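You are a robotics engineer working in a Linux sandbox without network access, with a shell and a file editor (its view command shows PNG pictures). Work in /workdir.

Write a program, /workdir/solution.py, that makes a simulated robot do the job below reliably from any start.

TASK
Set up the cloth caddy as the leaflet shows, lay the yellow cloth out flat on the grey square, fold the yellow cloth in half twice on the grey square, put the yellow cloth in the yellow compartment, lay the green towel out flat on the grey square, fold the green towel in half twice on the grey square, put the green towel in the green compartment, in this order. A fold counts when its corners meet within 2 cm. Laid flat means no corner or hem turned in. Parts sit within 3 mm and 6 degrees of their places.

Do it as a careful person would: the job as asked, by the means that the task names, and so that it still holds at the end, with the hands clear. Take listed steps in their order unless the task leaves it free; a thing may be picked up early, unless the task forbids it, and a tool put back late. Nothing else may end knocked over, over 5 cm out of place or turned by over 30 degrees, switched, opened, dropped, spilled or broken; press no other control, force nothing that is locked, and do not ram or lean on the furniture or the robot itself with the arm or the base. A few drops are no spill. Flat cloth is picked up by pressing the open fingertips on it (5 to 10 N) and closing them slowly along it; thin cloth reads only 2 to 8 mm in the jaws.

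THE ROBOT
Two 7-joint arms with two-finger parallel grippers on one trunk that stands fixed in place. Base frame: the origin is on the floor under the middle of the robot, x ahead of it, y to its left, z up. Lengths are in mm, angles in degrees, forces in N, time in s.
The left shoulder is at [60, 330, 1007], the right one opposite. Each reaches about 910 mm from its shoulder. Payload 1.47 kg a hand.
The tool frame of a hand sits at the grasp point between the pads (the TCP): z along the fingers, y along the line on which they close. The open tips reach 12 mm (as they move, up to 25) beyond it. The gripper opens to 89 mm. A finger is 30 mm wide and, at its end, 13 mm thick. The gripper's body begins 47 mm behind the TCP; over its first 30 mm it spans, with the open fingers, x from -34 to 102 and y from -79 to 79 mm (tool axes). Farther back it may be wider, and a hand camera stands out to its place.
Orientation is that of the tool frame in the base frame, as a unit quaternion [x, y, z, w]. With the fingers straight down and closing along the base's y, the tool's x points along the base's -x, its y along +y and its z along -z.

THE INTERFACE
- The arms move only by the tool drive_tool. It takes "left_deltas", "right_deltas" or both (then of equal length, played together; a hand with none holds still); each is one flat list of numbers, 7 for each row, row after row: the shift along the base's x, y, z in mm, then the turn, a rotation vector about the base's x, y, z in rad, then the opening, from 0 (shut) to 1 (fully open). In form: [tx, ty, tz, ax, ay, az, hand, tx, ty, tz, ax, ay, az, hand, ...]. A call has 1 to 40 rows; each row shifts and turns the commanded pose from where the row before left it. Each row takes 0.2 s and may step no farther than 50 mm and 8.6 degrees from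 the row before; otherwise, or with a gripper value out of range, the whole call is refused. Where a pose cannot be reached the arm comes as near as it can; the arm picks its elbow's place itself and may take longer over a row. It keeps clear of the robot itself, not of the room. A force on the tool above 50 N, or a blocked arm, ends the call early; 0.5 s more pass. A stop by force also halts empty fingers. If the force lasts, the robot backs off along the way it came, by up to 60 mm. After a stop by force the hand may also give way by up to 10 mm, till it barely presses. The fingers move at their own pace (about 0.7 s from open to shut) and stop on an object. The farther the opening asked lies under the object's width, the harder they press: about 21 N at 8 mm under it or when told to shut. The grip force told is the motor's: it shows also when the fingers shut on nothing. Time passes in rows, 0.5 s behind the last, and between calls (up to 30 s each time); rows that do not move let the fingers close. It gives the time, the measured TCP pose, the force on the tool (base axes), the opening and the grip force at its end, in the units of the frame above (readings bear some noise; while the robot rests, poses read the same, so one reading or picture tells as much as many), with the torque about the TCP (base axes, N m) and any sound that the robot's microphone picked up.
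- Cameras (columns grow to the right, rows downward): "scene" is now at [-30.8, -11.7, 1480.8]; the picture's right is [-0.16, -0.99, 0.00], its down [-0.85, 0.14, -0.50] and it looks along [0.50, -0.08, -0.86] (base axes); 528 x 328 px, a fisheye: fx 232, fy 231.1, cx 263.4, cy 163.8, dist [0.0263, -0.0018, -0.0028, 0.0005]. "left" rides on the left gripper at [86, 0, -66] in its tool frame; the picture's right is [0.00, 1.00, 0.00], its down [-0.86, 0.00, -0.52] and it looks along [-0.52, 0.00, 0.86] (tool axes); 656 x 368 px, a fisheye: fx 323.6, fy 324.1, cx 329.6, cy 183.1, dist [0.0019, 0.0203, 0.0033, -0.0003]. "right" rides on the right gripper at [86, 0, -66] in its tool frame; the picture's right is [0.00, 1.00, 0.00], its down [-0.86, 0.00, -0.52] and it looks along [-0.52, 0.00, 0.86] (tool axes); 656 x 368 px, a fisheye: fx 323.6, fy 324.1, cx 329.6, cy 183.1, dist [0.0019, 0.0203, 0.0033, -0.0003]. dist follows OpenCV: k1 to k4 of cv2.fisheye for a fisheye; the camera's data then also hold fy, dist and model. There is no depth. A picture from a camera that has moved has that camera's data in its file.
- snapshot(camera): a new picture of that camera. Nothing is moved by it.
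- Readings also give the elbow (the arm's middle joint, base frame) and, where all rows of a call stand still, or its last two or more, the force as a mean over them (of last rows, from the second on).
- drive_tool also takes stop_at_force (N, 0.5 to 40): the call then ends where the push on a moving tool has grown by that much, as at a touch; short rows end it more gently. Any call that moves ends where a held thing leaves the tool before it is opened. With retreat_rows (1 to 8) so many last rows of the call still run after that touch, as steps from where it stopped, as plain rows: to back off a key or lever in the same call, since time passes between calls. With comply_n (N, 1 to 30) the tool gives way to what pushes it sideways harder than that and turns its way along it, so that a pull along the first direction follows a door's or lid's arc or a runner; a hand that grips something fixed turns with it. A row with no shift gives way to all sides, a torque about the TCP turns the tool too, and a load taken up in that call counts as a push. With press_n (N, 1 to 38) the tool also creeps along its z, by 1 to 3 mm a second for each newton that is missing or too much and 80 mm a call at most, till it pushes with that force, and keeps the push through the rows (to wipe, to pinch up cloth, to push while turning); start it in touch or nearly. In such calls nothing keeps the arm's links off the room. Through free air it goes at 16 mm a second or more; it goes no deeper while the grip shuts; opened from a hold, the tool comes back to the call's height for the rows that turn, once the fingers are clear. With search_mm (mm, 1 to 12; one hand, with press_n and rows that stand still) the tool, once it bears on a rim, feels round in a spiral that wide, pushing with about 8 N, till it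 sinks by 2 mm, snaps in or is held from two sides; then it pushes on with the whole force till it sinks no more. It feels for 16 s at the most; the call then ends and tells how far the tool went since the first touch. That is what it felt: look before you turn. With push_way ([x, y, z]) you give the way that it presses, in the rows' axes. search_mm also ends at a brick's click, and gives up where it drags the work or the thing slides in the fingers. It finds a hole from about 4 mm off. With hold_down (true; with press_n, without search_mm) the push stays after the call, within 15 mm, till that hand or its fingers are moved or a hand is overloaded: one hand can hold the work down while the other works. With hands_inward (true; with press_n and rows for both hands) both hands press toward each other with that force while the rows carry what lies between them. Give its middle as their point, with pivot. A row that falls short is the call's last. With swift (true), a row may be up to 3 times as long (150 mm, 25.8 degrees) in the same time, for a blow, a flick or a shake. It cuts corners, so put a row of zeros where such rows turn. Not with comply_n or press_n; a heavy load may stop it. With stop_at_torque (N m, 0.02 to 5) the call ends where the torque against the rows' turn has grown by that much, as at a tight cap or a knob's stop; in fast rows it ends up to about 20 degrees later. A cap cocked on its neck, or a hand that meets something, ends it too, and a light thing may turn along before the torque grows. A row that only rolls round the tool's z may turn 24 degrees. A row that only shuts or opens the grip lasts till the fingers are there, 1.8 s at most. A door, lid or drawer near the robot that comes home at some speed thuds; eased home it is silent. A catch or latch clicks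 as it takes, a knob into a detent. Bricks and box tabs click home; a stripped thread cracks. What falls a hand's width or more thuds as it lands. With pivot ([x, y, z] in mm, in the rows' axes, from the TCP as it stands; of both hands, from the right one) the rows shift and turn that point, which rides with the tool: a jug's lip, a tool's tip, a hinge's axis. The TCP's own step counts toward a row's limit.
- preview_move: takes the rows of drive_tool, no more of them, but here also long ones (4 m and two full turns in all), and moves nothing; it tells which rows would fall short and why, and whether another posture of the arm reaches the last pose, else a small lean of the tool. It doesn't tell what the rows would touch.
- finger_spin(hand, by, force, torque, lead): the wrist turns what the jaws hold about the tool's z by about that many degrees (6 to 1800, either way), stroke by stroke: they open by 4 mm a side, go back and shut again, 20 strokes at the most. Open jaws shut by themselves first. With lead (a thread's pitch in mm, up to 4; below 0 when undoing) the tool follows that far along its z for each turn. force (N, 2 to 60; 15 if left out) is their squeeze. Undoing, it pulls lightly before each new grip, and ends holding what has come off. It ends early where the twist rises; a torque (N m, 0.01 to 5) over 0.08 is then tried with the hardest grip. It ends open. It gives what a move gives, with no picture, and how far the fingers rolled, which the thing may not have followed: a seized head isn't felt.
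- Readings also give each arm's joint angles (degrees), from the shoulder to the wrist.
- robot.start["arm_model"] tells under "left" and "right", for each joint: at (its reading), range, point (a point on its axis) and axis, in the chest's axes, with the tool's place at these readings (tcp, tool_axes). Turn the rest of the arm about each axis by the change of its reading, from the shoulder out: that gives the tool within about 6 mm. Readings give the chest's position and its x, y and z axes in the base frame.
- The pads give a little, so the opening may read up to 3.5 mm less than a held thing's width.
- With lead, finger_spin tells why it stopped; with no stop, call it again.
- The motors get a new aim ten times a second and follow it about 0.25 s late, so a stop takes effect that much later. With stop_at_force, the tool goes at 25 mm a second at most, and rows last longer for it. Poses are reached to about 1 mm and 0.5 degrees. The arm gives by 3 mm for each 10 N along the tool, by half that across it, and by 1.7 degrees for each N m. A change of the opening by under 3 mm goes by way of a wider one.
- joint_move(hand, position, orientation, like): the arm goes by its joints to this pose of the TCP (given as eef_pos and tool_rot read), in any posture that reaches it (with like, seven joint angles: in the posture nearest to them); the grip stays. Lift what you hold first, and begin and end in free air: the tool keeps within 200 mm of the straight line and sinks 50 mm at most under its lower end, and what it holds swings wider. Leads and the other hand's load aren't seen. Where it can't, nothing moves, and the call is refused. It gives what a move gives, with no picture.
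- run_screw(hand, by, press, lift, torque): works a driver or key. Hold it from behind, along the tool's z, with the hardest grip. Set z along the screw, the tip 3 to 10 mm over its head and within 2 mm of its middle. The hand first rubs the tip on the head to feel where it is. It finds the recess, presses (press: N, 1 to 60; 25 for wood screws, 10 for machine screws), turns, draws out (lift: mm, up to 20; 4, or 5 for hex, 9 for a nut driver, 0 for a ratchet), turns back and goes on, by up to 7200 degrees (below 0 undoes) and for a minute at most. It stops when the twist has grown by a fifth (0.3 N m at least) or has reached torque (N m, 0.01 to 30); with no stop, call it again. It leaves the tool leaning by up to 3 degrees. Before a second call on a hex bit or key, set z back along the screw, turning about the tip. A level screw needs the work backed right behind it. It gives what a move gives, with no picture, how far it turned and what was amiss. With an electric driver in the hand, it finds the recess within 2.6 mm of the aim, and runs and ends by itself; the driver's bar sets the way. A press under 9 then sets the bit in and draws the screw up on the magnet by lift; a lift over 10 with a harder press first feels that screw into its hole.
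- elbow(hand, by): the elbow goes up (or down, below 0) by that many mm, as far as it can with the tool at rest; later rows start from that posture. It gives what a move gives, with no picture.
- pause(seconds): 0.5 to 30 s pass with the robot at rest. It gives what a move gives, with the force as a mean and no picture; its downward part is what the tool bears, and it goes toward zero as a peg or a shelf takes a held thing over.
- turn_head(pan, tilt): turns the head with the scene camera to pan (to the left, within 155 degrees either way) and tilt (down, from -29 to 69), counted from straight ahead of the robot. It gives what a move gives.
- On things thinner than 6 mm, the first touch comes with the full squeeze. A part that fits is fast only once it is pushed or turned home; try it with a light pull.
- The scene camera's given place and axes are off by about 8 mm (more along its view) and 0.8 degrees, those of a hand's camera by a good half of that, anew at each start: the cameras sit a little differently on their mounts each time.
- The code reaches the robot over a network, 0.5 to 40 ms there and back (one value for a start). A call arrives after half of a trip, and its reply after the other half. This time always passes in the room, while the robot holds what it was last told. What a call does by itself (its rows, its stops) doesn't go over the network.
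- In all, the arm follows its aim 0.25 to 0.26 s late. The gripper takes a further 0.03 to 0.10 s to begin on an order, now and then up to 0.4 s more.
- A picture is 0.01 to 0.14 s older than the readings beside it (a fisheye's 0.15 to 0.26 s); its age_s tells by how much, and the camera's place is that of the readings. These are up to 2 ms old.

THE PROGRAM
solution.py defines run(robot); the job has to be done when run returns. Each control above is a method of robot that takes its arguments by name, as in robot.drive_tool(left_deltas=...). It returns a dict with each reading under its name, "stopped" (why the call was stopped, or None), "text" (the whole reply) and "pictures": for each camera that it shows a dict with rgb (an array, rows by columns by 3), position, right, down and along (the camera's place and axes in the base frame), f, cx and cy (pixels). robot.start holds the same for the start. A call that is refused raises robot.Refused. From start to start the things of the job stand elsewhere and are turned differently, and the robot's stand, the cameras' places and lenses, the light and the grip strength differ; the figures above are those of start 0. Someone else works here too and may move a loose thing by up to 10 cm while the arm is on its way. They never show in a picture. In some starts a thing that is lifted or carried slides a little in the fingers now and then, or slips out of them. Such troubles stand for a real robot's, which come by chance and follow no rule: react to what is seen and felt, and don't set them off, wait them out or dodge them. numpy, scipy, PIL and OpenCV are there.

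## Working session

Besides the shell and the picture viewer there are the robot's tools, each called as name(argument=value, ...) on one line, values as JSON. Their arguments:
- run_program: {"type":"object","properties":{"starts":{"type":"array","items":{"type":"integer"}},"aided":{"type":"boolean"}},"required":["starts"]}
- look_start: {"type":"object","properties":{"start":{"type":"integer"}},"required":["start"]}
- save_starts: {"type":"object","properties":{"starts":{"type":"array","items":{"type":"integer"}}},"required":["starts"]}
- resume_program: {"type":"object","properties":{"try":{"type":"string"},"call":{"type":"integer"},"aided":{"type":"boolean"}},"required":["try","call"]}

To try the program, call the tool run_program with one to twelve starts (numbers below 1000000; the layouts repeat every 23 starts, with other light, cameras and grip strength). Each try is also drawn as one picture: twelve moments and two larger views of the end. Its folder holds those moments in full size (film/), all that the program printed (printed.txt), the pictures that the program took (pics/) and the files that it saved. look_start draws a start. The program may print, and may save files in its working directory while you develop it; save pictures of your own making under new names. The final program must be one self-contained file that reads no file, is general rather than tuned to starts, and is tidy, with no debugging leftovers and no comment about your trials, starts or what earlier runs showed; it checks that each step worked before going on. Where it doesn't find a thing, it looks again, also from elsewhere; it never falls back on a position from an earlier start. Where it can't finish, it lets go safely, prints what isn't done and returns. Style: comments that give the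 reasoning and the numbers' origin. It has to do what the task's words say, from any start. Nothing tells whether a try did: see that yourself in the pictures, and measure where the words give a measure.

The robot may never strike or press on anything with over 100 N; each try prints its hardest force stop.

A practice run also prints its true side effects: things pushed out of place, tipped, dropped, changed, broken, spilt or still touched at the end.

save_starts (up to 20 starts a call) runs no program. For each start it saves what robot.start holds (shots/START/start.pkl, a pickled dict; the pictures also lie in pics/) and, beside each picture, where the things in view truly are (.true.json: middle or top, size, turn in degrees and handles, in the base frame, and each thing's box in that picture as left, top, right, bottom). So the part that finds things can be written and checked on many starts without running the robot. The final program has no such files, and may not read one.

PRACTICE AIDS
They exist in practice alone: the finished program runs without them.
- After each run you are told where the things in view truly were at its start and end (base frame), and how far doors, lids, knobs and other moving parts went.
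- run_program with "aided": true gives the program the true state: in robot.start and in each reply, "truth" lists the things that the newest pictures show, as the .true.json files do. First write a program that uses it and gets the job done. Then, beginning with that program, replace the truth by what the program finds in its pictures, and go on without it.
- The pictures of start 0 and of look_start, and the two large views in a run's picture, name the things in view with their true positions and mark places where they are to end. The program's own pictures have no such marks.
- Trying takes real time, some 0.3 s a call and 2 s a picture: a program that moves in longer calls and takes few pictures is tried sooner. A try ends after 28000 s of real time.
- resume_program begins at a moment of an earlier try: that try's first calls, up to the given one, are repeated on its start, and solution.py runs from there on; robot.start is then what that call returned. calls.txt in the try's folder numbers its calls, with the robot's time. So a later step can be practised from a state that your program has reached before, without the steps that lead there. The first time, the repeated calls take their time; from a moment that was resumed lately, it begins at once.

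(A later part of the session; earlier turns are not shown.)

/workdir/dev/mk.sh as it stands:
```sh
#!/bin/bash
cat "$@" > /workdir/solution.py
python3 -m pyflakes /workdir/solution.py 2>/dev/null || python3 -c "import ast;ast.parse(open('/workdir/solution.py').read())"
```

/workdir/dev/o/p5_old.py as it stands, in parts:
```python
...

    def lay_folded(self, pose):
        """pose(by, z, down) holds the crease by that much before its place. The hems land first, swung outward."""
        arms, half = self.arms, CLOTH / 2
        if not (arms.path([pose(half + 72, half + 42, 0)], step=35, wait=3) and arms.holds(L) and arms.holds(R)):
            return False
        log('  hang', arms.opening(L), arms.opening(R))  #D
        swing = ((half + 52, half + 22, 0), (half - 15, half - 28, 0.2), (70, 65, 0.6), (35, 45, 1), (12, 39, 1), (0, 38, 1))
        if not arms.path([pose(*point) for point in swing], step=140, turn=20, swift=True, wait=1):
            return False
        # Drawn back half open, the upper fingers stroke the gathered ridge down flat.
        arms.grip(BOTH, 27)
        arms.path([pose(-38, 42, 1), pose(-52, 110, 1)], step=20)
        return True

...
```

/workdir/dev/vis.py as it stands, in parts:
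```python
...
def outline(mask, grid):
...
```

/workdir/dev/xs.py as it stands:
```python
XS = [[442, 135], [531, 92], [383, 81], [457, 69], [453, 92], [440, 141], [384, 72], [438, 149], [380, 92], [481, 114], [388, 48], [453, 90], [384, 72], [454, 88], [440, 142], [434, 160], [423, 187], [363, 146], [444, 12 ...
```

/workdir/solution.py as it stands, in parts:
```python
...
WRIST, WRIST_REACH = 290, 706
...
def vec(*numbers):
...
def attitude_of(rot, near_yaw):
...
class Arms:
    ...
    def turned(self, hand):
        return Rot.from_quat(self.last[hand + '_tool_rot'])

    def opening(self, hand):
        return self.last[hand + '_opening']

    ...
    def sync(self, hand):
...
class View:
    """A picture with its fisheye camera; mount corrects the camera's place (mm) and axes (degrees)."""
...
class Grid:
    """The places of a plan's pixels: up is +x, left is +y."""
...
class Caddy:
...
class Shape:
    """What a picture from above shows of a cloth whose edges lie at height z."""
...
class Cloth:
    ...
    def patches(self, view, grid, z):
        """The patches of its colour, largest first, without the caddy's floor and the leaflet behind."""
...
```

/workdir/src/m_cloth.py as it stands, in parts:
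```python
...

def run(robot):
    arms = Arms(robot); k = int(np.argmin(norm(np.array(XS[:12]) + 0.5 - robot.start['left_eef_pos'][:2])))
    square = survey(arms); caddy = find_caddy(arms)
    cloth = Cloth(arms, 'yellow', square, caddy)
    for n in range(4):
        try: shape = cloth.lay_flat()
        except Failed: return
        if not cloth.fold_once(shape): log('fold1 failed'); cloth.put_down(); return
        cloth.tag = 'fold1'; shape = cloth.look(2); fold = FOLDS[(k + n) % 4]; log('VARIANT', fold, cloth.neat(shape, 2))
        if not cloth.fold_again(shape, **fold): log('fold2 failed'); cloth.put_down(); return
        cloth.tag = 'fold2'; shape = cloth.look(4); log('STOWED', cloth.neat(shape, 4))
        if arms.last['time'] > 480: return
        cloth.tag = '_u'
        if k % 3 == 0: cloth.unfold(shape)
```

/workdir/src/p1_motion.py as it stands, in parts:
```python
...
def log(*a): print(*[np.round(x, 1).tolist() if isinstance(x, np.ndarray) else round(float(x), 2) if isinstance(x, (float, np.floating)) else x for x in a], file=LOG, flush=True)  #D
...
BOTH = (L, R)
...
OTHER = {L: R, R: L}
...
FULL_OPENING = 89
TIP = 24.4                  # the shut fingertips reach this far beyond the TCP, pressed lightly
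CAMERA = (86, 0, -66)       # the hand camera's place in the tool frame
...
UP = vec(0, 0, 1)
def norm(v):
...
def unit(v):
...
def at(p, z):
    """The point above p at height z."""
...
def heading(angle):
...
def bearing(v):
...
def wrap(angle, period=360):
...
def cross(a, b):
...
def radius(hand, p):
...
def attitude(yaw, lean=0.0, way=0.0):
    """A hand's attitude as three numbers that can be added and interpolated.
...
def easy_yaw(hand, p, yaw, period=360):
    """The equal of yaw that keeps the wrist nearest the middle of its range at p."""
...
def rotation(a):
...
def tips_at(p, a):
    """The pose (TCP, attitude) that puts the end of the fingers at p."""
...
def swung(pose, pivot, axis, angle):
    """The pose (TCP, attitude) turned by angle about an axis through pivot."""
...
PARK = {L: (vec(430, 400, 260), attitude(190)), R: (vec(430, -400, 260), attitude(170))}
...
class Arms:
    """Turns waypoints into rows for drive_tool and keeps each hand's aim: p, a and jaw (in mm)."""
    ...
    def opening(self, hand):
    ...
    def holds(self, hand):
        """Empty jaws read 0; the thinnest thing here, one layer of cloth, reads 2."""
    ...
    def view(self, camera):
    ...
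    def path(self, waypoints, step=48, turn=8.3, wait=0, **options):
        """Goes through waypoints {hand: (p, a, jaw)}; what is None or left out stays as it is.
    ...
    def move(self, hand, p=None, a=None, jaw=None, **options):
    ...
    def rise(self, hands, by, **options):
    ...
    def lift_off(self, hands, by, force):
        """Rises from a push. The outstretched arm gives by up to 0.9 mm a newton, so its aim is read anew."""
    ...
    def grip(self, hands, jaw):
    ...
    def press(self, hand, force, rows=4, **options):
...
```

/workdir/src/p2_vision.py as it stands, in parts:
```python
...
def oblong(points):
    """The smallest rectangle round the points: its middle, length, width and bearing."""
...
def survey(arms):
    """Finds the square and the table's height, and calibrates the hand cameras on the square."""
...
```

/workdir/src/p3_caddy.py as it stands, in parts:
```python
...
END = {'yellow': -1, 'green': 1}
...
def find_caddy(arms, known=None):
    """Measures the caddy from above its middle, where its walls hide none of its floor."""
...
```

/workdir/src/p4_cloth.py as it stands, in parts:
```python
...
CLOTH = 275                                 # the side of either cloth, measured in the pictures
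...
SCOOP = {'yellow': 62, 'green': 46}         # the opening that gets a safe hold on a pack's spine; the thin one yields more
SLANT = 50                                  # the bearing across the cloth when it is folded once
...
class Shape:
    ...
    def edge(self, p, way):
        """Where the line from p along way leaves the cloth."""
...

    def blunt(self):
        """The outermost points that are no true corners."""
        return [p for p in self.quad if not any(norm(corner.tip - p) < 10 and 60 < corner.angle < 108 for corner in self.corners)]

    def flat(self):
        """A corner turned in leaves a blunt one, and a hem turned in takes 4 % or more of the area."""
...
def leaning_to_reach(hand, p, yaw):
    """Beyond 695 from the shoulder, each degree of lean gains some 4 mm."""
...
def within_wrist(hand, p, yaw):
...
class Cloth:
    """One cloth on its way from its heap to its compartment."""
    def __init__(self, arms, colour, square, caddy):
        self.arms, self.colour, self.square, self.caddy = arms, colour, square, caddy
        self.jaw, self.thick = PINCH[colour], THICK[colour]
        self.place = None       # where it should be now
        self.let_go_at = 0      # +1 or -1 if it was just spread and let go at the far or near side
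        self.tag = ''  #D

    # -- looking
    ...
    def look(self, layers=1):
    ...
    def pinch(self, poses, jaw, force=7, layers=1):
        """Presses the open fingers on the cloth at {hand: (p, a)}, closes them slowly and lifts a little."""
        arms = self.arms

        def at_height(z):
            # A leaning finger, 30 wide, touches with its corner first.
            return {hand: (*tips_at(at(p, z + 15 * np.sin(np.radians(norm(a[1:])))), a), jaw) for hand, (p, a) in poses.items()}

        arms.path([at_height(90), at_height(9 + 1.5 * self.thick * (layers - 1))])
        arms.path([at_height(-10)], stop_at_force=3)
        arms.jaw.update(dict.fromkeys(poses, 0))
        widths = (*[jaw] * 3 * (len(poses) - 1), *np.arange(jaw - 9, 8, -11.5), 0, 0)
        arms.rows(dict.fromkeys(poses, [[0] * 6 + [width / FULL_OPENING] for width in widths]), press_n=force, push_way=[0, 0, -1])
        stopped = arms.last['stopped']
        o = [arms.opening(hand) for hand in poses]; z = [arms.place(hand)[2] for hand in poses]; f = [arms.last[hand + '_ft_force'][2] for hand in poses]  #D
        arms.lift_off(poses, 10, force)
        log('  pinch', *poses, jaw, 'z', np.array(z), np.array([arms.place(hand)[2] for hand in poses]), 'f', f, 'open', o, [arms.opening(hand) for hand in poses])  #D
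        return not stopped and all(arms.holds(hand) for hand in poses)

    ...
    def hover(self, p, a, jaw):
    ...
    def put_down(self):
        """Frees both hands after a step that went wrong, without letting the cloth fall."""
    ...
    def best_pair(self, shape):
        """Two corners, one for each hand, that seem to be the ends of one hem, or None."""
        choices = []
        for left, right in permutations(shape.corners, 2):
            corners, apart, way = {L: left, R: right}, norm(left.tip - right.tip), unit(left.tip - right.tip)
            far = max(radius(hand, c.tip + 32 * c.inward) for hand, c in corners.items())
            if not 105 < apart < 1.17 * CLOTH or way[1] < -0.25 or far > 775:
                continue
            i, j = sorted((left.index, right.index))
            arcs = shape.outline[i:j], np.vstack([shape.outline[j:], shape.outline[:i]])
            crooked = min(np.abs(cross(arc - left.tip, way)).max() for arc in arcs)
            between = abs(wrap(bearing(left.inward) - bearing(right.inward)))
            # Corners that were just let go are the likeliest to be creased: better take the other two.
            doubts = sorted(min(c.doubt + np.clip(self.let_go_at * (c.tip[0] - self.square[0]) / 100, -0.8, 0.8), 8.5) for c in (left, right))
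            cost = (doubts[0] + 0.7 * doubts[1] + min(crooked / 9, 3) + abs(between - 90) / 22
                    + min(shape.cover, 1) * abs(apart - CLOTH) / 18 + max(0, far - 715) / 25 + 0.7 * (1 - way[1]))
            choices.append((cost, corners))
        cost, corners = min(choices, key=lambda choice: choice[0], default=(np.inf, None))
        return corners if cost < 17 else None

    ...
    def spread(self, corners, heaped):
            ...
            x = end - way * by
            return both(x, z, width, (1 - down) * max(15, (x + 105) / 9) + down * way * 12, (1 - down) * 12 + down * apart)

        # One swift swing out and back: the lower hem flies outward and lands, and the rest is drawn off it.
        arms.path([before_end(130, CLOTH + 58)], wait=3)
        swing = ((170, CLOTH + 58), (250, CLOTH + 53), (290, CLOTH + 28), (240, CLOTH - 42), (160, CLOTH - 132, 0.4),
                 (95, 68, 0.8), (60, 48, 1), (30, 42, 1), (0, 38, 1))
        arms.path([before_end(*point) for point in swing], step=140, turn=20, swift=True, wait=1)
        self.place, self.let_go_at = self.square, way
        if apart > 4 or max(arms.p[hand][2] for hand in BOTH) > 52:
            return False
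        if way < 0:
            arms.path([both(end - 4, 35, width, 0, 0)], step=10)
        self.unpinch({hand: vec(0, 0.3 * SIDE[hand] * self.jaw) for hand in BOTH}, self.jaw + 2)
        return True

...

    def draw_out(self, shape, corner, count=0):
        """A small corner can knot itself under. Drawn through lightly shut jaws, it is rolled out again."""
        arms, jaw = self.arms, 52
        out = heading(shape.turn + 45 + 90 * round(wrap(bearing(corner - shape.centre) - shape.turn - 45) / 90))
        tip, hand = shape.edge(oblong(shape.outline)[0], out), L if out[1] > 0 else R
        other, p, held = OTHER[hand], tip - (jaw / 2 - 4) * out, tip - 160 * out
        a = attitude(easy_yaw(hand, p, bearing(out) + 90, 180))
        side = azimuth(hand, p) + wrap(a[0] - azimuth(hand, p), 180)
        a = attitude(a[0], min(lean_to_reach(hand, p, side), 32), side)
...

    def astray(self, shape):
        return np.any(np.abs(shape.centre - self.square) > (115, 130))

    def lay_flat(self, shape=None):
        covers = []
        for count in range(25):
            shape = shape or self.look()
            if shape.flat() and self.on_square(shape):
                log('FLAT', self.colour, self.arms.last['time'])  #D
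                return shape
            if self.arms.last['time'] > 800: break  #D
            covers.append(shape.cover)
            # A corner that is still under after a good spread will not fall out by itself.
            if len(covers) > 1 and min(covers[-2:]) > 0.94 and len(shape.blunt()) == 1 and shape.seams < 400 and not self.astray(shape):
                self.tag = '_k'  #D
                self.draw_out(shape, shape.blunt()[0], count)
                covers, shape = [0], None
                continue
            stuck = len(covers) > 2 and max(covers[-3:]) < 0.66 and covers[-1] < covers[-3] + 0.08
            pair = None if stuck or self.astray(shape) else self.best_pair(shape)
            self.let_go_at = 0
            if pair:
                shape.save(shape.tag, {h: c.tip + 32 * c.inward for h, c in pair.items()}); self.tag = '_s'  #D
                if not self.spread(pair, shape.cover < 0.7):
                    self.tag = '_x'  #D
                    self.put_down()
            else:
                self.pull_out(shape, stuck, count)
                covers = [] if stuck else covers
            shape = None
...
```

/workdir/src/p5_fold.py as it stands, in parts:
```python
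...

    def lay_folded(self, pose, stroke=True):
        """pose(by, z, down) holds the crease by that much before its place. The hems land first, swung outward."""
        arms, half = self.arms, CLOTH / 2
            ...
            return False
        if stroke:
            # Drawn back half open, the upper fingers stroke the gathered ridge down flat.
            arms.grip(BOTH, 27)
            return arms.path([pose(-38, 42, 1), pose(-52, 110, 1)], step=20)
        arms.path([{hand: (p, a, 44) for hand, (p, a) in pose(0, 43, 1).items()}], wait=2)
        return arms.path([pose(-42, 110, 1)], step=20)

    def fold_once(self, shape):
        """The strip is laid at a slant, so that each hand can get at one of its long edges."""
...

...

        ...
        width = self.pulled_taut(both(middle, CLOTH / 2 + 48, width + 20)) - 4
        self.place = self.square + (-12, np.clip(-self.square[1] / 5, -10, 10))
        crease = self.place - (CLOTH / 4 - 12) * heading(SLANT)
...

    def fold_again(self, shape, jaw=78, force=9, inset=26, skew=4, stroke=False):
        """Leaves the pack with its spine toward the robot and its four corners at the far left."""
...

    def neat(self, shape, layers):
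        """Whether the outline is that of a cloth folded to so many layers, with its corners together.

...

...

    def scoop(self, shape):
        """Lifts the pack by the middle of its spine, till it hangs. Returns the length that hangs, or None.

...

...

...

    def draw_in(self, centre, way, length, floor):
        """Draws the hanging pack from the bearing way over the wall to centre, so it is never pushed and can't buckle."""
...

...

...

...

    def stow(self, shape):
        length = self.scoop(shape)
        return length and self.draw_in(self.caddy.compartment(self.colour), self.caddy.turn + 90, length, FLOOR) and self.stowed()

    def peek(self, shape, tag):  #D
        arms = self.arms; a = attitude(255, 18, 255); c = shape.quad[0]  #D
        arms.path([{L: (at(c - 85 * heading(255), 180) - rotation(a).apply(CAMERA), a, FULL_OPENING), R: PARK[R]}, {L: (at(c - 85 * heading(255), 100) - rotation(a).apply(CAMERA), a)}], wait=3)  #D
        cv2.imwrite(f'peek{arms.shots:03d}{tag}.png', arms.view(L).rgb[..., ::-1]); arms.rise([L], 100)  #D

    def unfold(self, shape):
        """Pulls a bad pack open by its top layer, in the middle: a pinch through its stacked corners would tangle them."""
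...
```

```bash
cd /workdir/src; cp p5_fold.py ../dev/p5_mid.py; cp p4_cloth.py ../dev/p4_v26.py; python3 - <<'E'
import re
s=open('p4_cloth.py').read()
s=s.replace('''    def blunt(self):''','''    def side(self, way):
        """The middle of the edge that faces about the bearing way, and the bearing that it truly faces."""
        ends = [self.outline[np.argmax(self.outline @ heading(way + turn))] for turn in (-45, 45)]
        way += wrap(bearing(ends[1] - ends[0]) - 90 - way)
        return self.edge(np.mean(ends, 0), heading(way)), way

    def blunt(self):''')
i=s.index("    def draw_out("); j=s.index("    def astray(")
s=s[:i]+'''    def roll_out(self, shape, corner):
        """A small corner tucked under is too light to fall open. Slid inward under the fingertips, it unrolls."""
        arms = self.arms
        tip, way = shape.edge(oblong(shape.outline)[0], unit(corner - shape.centre)), bearing(corner - shape.centre)
        hand = min(BOTH, key=lambda hand: radius(hand, tip))
        a = attitude(easy_yaw(hand, tip, way, 90))
        a = leaning_to_reach(hand, tip, a[0])
        low = 15 * np.sin(np.radians(norm(a[1:])))

        def closeup(tag):  #D
            b = attitude(within_wrist(hand, tip, easy_yaw(hand, tip, way + 180)), 12, way + 180)  #D
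            arms.path([{OTHER[hand]: PARK[OTHER[hand]], hand: (at(tip + 70 * heading(way), 200) - rotation(b).apply(CAMERA), b, FULL_OPENING)}, {hand: (at(tip + 70 * heading(way), 105) - rotation(b).apply(CAMERA), b)}], wait=3)  #D
            cv2.imwrite(f'peek{arms.shots:03d}{tag}.png', arms.view(hand).rgb[..., ::-1]); arms.rise([hand], 100)  #D
        closeup('knot')  #D
        arms.path([{hand: self.hover(tip, a, 0), OTHER[hand]: PARK[OTHER[hand]]}])
        # The flap is some 16 deep, so it takes 32 to unroll it. The way back smooths the slack out.
        for start, end in ((3, -35), (-38, -3)):
            p = tip + start * heading(way)
            arms.move(hand, *tips_at(at(p, low + 22), a))
            arms.move(hand, *tips_at(at(p, -8), a), stop_at_force=3)
            arms.move(hand, arms.p[hand] + at((end - start) * heading(way), 0), step=5, press_n=5, push_way=[0, 0, -1])
            log('  rolled', hand, arms.last[hand + '_ft_force'])  #D
            arms.lift_off([hand], 20, 5)
            if start > 0: cv2.imwrite(f'peek{arms.shots:03d}inknot.png', arms.view(hand).rgb[..., ::-1])  #D
        arms.rise([hand], 90)
        closeup('unknot')  #D

'''+s[j:]
s=s.replace("self.draw_out(shape, shape.blunt()[0], count)","self.roll_out(shape, shape.blunt()[0])")
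s=s.replace("        self.let_go_at = 0      # +1 or -1 if it was just spread and let go at the far or near side\n",
"        self.spent = []         # the sides (+1 far, -1 near) at which the last spreads let go of it\n")
s=s.replace("""            doubts = sorted(min(c.doubt + np.clip(self.let_go_at * (c.tip[0] - self.square[0]) / 100, -0.8, 0.8), 8.5) for c in (left, right))
""","""            doubts = sorted(min(c.doubt + sum(self.spent) * np.clip((c.tip[0] - self.square[0]) / 100, -0.8, 0.8), 8.5) for c in (left, right))
""")
s=s.replace("        self.place, self.let_go_at = self.square, way\n","        self.place, self.spent = self.square, [side for side in spent if side == way] + [way]\n")
s=s.replace("""        arms = self.arms
        # The hem ends up at the side""","""        arms, spent, self.spent = self.arms, self.spent, []
        # The hem ends up at the side""")
s=s.replace("            self.let_go_at = 0\n","")
s=s.replace("""        arms = self.arms
        hand = L if shape.centre[1]""","""        arms, self.spent = self.arms, []
        hand = L if shape.centre[1]""")
s=s.replace("            if self.arms.last['time'] > 800: break  #D\n","            if self.arms.last['time'] > self.cap: break  #D\n")
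s=s.replace("        self.tag = ''  #D\n","        self.tag = ''; self.cap = 1e9  #D\n")
open('p4_cloth.py','w').write(s)

s=open('p5_fold.py').read()
i=s.index("    def fold_again("); j=s.index("    def neat(")
s=s[:i]+'''    def scoop(self, edge, way, jaw, step, balance=True):
        """The right hand takes all layers by the edge that faces the bearing way; step is their height.

        The inner finger holds them down while the outer one, on the table, pushes the edge up against it.
        """
        arms, inward = self.arms, at(-heading(way), 0)
        yaw, hinge = easy_yaw(R, edge, way + 90, 180), np.cross(inward, UP)

        def pose(width, up):
            # Tilted so that both fingers bear; their middles are 13 farther apart than their pads.
            inner = at(edge, step + up) + (jaw - 4) * inward
            level = tips_at(inner - width / 2 * inward, attitude(yaw))
            return {R: (*swung(level, inner, hinge, np.degrees(step / (width + 13))), width)}

        arms.path([{**pose(jaw, 80), L: PARK[L]}, pose(jaw, step + 12)])
        arms.path([pose(jaw, -12)], stop_at_force=3)
        for _ in range(4):
            arms.press(R, 9, 3)
            force = np.array(arms.last['right_ft_force'])
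            off = (arms.last['right_wrist_torque'] + np.cross(TIP / 1000 * UP, force)) @ hinge / max(force[2], 3) * 1000 / (jaw / 2 + 6)
            sunk = arms.p[R][2] - pose(jaw, 0)[R][0][2]
            log('   bears', step, 'off', off, 'sunk', sunk, force)  #D
            if abs(off) < 0.5 or not balance:
                break
            step += 1.3 * np.clip(off, -1, 1)
            arms.path([pose(jaw, sunk + 1)], press_n=9, push_way=[0, 0, -1])
        sunk = arms.p[R][2] - pose(jaw, 0)[R][0][2]
        closing = [pose(width, sunk) for width in np.linspace(jaw, 4 * self.thick, 7)[1:]]
        arms.path(closing + [{R: (None, None, 0)}], wait=1, press_n=9, push_way=[0, 0, -1])
        o = arms.opening(R); self.shot('scoop')  #D
        arms.lift_off([R], 6, 9)
        log('  scoop', jaw, 'open', o, arms.opening(R))  #D
        return arms.holds(R)

    def shot(self, tag, hand=R):  #D
        cv2.imwrite(f'peek{self.arms.shots:03d}{tag}.png', self.arms.view(hand).rgb[..., ::-1])  #D

    def fold_again(self, shape, jaw=46, release=0, extra=0):
        """Carries the strip's far end over to its near end, on an arc about the crease."""
        arms = self.arms
        (start, back), (goal, way) = shape.side(SLANT - 90), shape.side(SLANT + 90)
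        if not self.scoop(start, back, jaw, 1.3 * self.thick):
            return False
        first, last = start - (jaw - 4) * heading(back), goal - (jaw - 4 - extra) * heading(way)
        yaw, lean = easy_yaw(R, start, back + 90, 180), (35, 45, 20)[release]
        low = 4 + 2 * self.thick + 14 * np.sin(np.radians(lean))

        def pose(angle):
            cos, sin = heading(angle)
            part = (1 - cos) / 2
            a = attitude(yaw + part * wrap(way - back - 180), lean * min(1, angle / 135), way + 180)
            return {R: tips_at(at(first + part * (last - first), low + 0.38 * norm(last - first) * sin), a)}

        self.place = goal - CLOTH / 4 * heading(way)
        if not arms.path([pose(angle) for angle in range(15, 91, 15)], step=20, wait=2):
            return False
        self.shot('arc'); self.shot('arcscene', 'scene')  #D
        if not arms.path([pose(angle) for angle in range(105, 181, 15)], step=20, wait=2):
            return False
        log('  over', arms.opening(R)); self.shot('over')  #D
        cos, sin = heading(lean)
        out, p, held = at(heading(way), 0), arms.p[R], arms.opening(R)
        width = (40, 20, 50)[release]
        across = (1, 1, -1)[release] * -cos * out + sin * UP
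        arms.path([{R: (p + (w - held) / 2 * across, None, w)} for w in np.linspace(held, width, 4)[1:]], wait=3)
        self.shot('open')  #D
        away = (sin * out + cos * UP, out + 0.15 * UP, UP + 0.3 * out)[release]
        arms.path([{R: (arms.p[R] + 50 * away,)}, {R: (arms.p[R] + 50 * away + 60 * UP,)}], step=12)
        return True

'''+s[j:]
i=s.index("    def scoop(self, shape):"); j=s.index("    def draw_in(")
s=s[:i]+'''    def take_pack(self, shape, jaw, step, balance):
        """Lifts the pack by the middle of its spine, till it hangs. Returns the length that hangs, or None."""
        arms, (spine, way) = self.arms, shape.side(SLANT - 90)
        if not self.scoop(spine, way, jaw, step, balance):
            return None
        length, a = CLOTH / 2 - 12 - jaw / 2, attitude(way + 270, 12, way + 180)
        peel = [{R: tips_at(at(spine - (jaw - 4 + by) * heading(way), z), a)} for by, z in ((20, 55), (60, length + 30), (60, length + 80))]
        return length if arms.path(peel, step=20) and arms.holds(R) else None

'''+s[j:]
s=s.replace("""    def stow(self, shape):
        length = self.scoop(shape)""","""    def stow(self, shape, *how):
        length = self.take_pack(shape, *how)""")
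i=s.index("    def peek("); j=s.index("    def unfold(")
s=s[:i]+'''    def peek(self, shape, tag):  #D
        arms = self.arms; w = 285; a = attitude(w, 18, w); c = shape.outline[np.argmax(shape.outline @ heading(95))]  #D
        arms.path([{L: (at(c - 85 * heading(w), 180) - rotation(a).apply(CAMERA), a, FULL_OPENING), R: PARK[R]}, {L: (at(c - 85 * heading(w), 100) - rotation(a).apply(CAMERA), a)}], wait=3)  #D
        self.shot(tag, L); arms.rise([L], 100)  #D

'''+s[j:]
s=s.replace("def lay_folded(self, pose, stroke=True):","def lay_folded(self, pose):")
s=s.replace("""        if stroke:
            # Drawn back half open, the upper fingers stroke the gathered ridge down flat.
            arms.grip(BOTH, 27)
            return arms.path([pose(-38, 42, 1), pose(-52, 110, 1)], step=20)
        arms.path([{hand: (p, a, 44) for hand, (p, a) in pose(0, 43, 1).items()}], wait=2)
        return arms.path([pose(-42, 110, 1)], step=20)
""","""        # Drawn back half open, the upper fingers stroke the gathered ridge down flat.
        arms.grip(BOTH, 27)
        return arms.path([pose(-38, 42, 1), pose(-52, 110, 1)], step=20)
""")
open('p5_fold.py','w').write(s)
open('m_cloth.py','w').write('''

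def run(robot):
    arms = Arms(robot); k = int(np.argmin(norm(np.array(XS[:12]) + 0.5 - robot.start['left_eef_pos'][:2])))
    square = survey(arms); caddy = find_caddy(arms)
    for n, colour in enumerate(END):
        cloth = Cloth(arms, colour, square, caddy); cloth.cap = arms.last['time'] + 330
        try: shape = cloth.lay_flat()
        except Failed:
            shape = cloth.look(); log('FLAT not quite', shape.cover)
            if shape.cover < 0.93: return
        if not cloth.fold_once(shape): log('fold1 failed'); cloth.put_down(); return
        cloth.tag = 'fold1'; shape = cloth.look(2)
        fold = dict(release=k % 3, jaw=(36, 46)[k // 3 % 2] + 10 * n); log('VARIANT', fold, cloth.neat(shape, 2))
        if not cloth.fold_again(shape, **fold): log('fold2 failed'); cloth.put_down(); return
        cloth.tag = 'fold2'; shape = cloth.look(4); cloth.neat(shape, 4); cloth.peek(shape, 'corner')
        how = (SCOOP[colour], 1.5 * cloth.thick, False) if k % 2 else (54, 2.5 * cloth.thick, True)
        log('STOWED', how, cloth.stow(shape, *how))
''')
E
../dev/mk.sh p1_motion.py p2_vision.py p3_caddy.py p4_cloth.py p5_fold.py ../dev/xs.py m_cloth.py; grep -n "let_go_at\|spent" ../solution.py
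```

```text
1022:        self.spent = []         # the sides (+1 far, -1 near) at which the last spreads let go of it
1186:            doubts = sorted(min(c.doubt + sum(self.spent) * np.clip((c.tip[0] - self.square[0]) / 100, -0.8, 0.8), 8.5) for c in (left, right))
1232:        arms, spent, self.spent = self.arms, self.spent, []
1279:        self.place, self.spent = self.square, [side for side in spent if side == way] + [way]
1289:        arms, self.spent = self.arms, []
```

```bash
cd /workdir; cat > dev/mock.py <<'E'
import sys,glob,pickle,os,copy,numpy as np
sys.path.insert(0,'/workdir'); os.makedirs('/tmp/mock',exist_ok=True); os.chdir('/tmp/mock')
from solution import *
def snap(run,n): return pickle.load(open(glob.glob(f'/workdir/runs/{run}/snap_{n:03d}_*')[0],'rb'))
class Mock:
    class Refused(Exception): pass
    def __init__(s,sn,verbose=False): s.sn=sn; s.start=s.state=dict(sn['last']); s.v=verbose
    def snapshot(s,camera): return dict(s.state,pictures={camera:s.sn['pic']})
    def turn_head(s,**k): return s.state
    def pause(s,**k): return s.state
    def joint_move(s,**k): return s.state
    def drive_tool(s,**k):
        st=s.state=dict(s.state,stopped=None)
        for h in BOTH:
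            if h+'_deltas' not in k: continue
            rows=np.reshape(k[h+'_deltas'],(-1,7)); m=3 if k.get('swift') else 1
            assert len(rows)<=40 and norm(rows[:,:3]).max()<=50*m and np.degrees(norm(rows[:,3:6]).max())<=8.6*m and 0<=rows[:,6].min() and rows[:,6].max()<=1,rows
            p=np.array(st[h+'_eef_pos'],float); r=Rot.from_quat(st[h+'_tool_rot'])
            for row in rows: p=p+row[:3]; r=Rot.from_rotvec(row[3:6])*r
            if 'stop_at_force' in k or 'press_n' in k: p[2]=max(p[2],s.sn['level']+24)
            st[h+'_eef_pos']=p.tolist(); st[h+'_tool_rot']=r.as_quat().tolist(); st[h+'_opening']=max(rows[-1,6]*89,4); st[h+'_ft_force']=[0,0,k.get('press_n',0)]
            st['time']+=0.2*len(rows)+0.5
            if s.v: print(h,len(rows),(p-[0,0,s.sn['level']]).round(0),'tips',(p-[0,0,s.sn['level']]+TIP*r.apply(UP)).round(0),attitude_of(r,200).round(0),round(rows[-1,6]*89),{a:b for a,b in k.items() if 'deltas' not in a},'wrist',round(radius(h,p-WRIST*r.apply(UP))))
        return st
def setup(run,n,colour,layers,sq,verbose=True):
    sn=snap(run,n); arms=Arms(Mock(sn,verbose)); arms.level=sn['level']; arms.mount={h:sn['mount'] for h in (L,R,'scene')}
    for h in BOTH: arms.sync(h)
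    c=Cloth(arms,colour,vec(*sq),Caddy(vec(620,sq[1]-295),0)); v=View(sn['pic'],sn['level'],sn['mount']); z=c.thick*(layers-.5); g=Grid(v.eye[:2]+(25,0),270)
    return c,Shape(v,g,ndi.binary_fill_holes(c.patches(v,g,z)[0]),z)
E
grep -h "fold1 t" runs/026_start{0,1,2,3}/log.txt | cut -c1-80; python3 - <<'E'
import sys; sys.path.insert(0,'/workdir/dev')
from mock import *
c,sh=setup('026_start0',23,'yellow',2,(605,-5)); print(sh.side(-40),sh.side(140),sh.quad)
for r in (0,1,2): print(c.fold_again(sh,release=r))
print(c.take_pack(sh,54,6,True)); c.peek(sh,'x')
c,sh=setup('025_start0',54,'yellow',1,(605,-5)); print(sh.blunt()); c.roll_out(sh,sh.blunt()[0])
E
```

```text
look 023fold1 t 183.8 cover 0.5 centre [599.5, -1.1] sides [133.6, 276.6, 134.9,
look 035fold1 t 409.4 cover 0.5 centre [599.8, -1.0] sides [133.8, 273.5, 132.5,
look 030fold1 t 319.5 cover 0.5 centre [594.6, -89.5] sides [135.8, 275.5, 133.7
look 053fold1 t 680.8 cover 0.5 centre [596.6, -87.1] sides [131.2, 274.5, 134.7
look 049fold1 t 473.0 cover 0.5 centre [599.1, -38.4] sides [132.8, 272.5, 132.9
look 021fold1 t 165.0 cover 0.51 centre [596.2, -40.5] sides [134.0, 278.4, 135.
(array([705.32363984, -89.41243029]), -38.37357090607546) (array([492.28182045,  87.75804637]), 140.31705613488816) [[ 746.6896166   -37.43477564]
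 [ 664.21336989 -141.59256368]
 [ 451.08267939   34.40261156]
 [ 537.11816413  138.09564596]]
left 10 [430. 400. 260.] tips [430. 400. 236.] [190.  -0.   0.] 89 {} wrist 377
right 10 [691. -78.  41.] tips [690. -78.  17.] [232.  -2.   2.] 46 {} wrist 687
right 1 [691. -78.  24.] tips [690. -78.  -0.] [232.  -2.   2.] 46 {'stop_at_force': 3} wrist 687
right 3 [691. -78.  24.] tips [690. -78.  -0.] [232.  -2.   2.] 46 {'press_n': 9, 'push_way': [0, 0, -1]} wrist 687
right 8 [679. -68.  24.] tips [676. -66.   0.] [232.  -6.   5.] 0 {'press_n': 9, 'push_way': [0, 0, -1]} wrist 691
right 2 [679. -68.  38.] tips [676. -66.  14.] [232.  -6.   5.] 0 {} wrist 691
right 14 [591.   5. 112.] tips [599.  -1.  90.] [231.  18. -15.] 0 {} wrist 602
right 13 [514.  70.  37.] tips [525.  61.  17.] [230.  27. -22.] 0 {} wrist 602
right 6 [525.  60.  47.] tips [536.  52.  27.] [230.  27. -22.] 40 {} wrist 600
right 10 [503.  79. 148.] tips [514.  70. 128.] [230.  27. -22.] 40 {} wrist 604
True
left 8 [430. 400. 260.] tips [430. 400. 236.] [190.  -0.   0.] 89 {} wrist 377
right 8 [691. -78.  41.] tips [690. -78.  17.] [232.  -2.   2.] 46 {} wrist 687
right 1 [691. -78.  24.] tips [690. -78.  -0.] [232.  -2.   2.] 46 {'stop_at_force': 3} wrist 687
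right 3 [691. -78.  24.] tips [690. -78.  -0.] [232.  -2.   2.] 46 {'press_n': 9, 'push_way': [0, 0, -1]} wrist 687
right 8 [679. -68.  24.] tips [676. -66.   0.] [232.  -6.   5.] 0 {'press_n': 9, 'push_way': [0, 0, -1]} wrist 691
right 2 [679. -68.  38.] tips [676. -66.  14.] [232.  -6.   5.] 0 {} wrist 691
right 14 [589.   7. 113.] tips [599.  -1.  92.] [231.  23. -19.] 0 {} wrist 599
right 13 [511.  72.  36.] tips [525.  61.  18.] [230.  35. -29.] 0 {} wrist 608
right 6 [516.  68.  41.] tips [529.  57.  24.] [230.  35. -29.] 20 {} wrist 607
right 10 [477. 100. 109.] tips [490.  89.  92.] [230.  35. -29.] 20 {} wrist 618
True
left 8 [430. 400. 260.] tips [430. 400. 236.] [190.  -0.   0.] 89 {} wrist 377
right 8 [691. -78.  41.] tips [690. -78.  17.] [232.  -2.   2.] 46 {} wrist 687
right 1 [691. -78.  24.] tips [690. -78.  -0.] [232.  -2.   2.] 46 {'stop_at_force': 3} wrist 687
right 3 [691. -78.  24.] tips [690. -78.  -0.] [232.  -2.   2.] 46 {'press_n': 9, 'push_way': [0, 0, -1]} wrist 687
right 8 [679. -68.  24.] tips [676. -66.   0.] [232.  -6.   5.] 0 {'press_n': 9, 'push_way': [0, 0, -1]} wrist 691
right 2 [679. -68.  38.] tips [676. -66.  14.] [232.  -6.   5.] 0 {} wrist 691
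right 14 [594.   2. 111.] tips [599.  -1.  87.] [231.  10.  -9.] 0 {} wrist 611
right 13 [518.  66.  36.] tips [525.  61.  13.] [230.  15. -13.] 0 {} wrist 598
right 6 [502.  80.  44.] tips [508.  75.  21.] [230.  15. -13.] 50 {} wrist 598
right 10 [490.  90. 154.] tips [496.  84. 131.] [230.  15. -13.] 50 {} wrist 599
True
left 8 [430. 400. 260.] tips [430. 400. 236.] [190.  -0.   0.] 89 {} wrist 377
right 8 [689. -76.  46.] tips [687. -75.  22.] [232.  -4.   3.] 54 {} wrist 691
right 1 [689. -76.  24.] tips [687. -75.  -0.] [232.  -4.   3.] 54 {'stop_at_force': 3} wrist 691
right 3 [689. -76.  24.] tips [687. -75.  -0.] [232.  -4.   3.] 54 {'press_n': 9, 'push_way': [0, 0, -1]} wrist 691
right 8 [675. -65.  24.] tips [670. -61.   1.] [232. -12.  10.] 0 {'press_n': 9, 'push_way': [0, 0, -1]} wrist 709
right 2 [675. -65.  38.] tips [670. -61.  15.] [232. -12.  10.] 0 {} wrist 709
right 11 [623. -24. 202.] tips [619. -21. 179.] [232.  -9.   7.] 0 {} wrist 667
98.5
left 17 [542. 121.  64.] tips [544. 114.  41.] [285.   5. -17.] 89 {} wrist 474
right 17 [ 430. -400.  260.] tips [ 430. -400.  236.] [170.   0.   0.] 0 {} wrist 377
left 3 [542. 121. 164.] tips [544. 114. 141.] [285.   5. -17.] 89 {} wrist 474
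[array([701.32362526, 115.17446054])]
left 14 [683.  94.  58.] tips [680.  90.  34.] [229.  -8.  -9.] 89 {} wrist 690
right 14 [ 430. -400.  260.] tips [ 430. -400.  236.] [170.  -0.  -0.] 89 {} wrist 377
left 3 [683.  94. 158.] tips [680.  90. 134.] [229.  -8.  -9.] 89 {} wrist 690
left 11 [701. 115. 114.] tips [701. 115.  90.] [139.  -0.   0.] 0 {} wrist 676
right 11 [ 430. -400.  260.] tips [ 430. -400.  236.] [170.  -0.  -0.] 89 {} wrist 377
left 2 [703. 117.  46.] tips [703. 117.  22.] [139.  -0.   0.] 0 {} wrist 678
left 1 [703. 117.  24.] tips [703. 117.  -0.] [139.  -0.   0.] 0 {'stop_at_force': 3} wrist 678
left 8 [678.  89.  24.] tips [678.  89.  -0.] [139.  -0.   0.] 0 {'press_n': 5, 'push_way': [0, 0, -1]} wrist 664
left 2 [678.  89.  48.] tips [678.  89.  24.] [139.  -0.   0.] 0 {} wrist 664
left 1 [676.  87.  46.] tips [676.  87.  22.] [139.  -0.   0.] 0 {} wrist 663
left 1 [676.  87.  24.] tips [676.  87.  -0.] [139.  -0.   0.] 0 {'stop_at_force': 3} wrist 663
left 7 [699. 113.  24.] tips [699. 113.  -0.] [139.  -0.   0.] 0 {'press_n': 5, 'push_way': [0, 0, -1]} wrist 675
left 2 [699. 113.  48.] tips [699. 113.  24.] [139.  -0.   0.] 0 {} wrist 675
left 2 [699. 113. 138.] tips [699. 113. 114.] [139.  -0.   0.] 0 {} wrist 675
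left 16 [683.  94.  58.] tips [680.  90.  34.] [229.  -8.  -9.] 89 {} wrist 690
right 16 [ 430. -400.  260.] tips [ 430. -400.  236.] [170.  -0.  -0.] 89 {} wrist 377
left 3 [683.  94. 158.] tips [680.  90. 134.] [229.  -8.  -9.] 89 {} wrist 690
```

```bash
cd /workdir/src; sed -i 's|np.degrees(step / (width + 13))|np.degrees(step / (max(width, 26) + 13))|; s|self.place = self.square + (-12, np.clip(-self.square\[1\] / 5, -10, 10))|self.place = self.square + (-17, np.clip(-self.square[1] / 3, -15, 10))|' p5_fold.py; ../dev/mk.sh p1_motion.py p2_vision.py p3_caddy.py p4_cloth.py p5_fold.py ../dev/xs.py m_cloth.py; grep -n "self.square + (-17\|max(width, 26)" ../solution.py
```

```text
1404:        self.place = self.square + (-17, np.clip(-self.square[1] / 3, -15, 10))
1420:            return {R: (*swung(level, inner, hinge, np.degrees(step / (max(width, 26) + 13))), width)}
```

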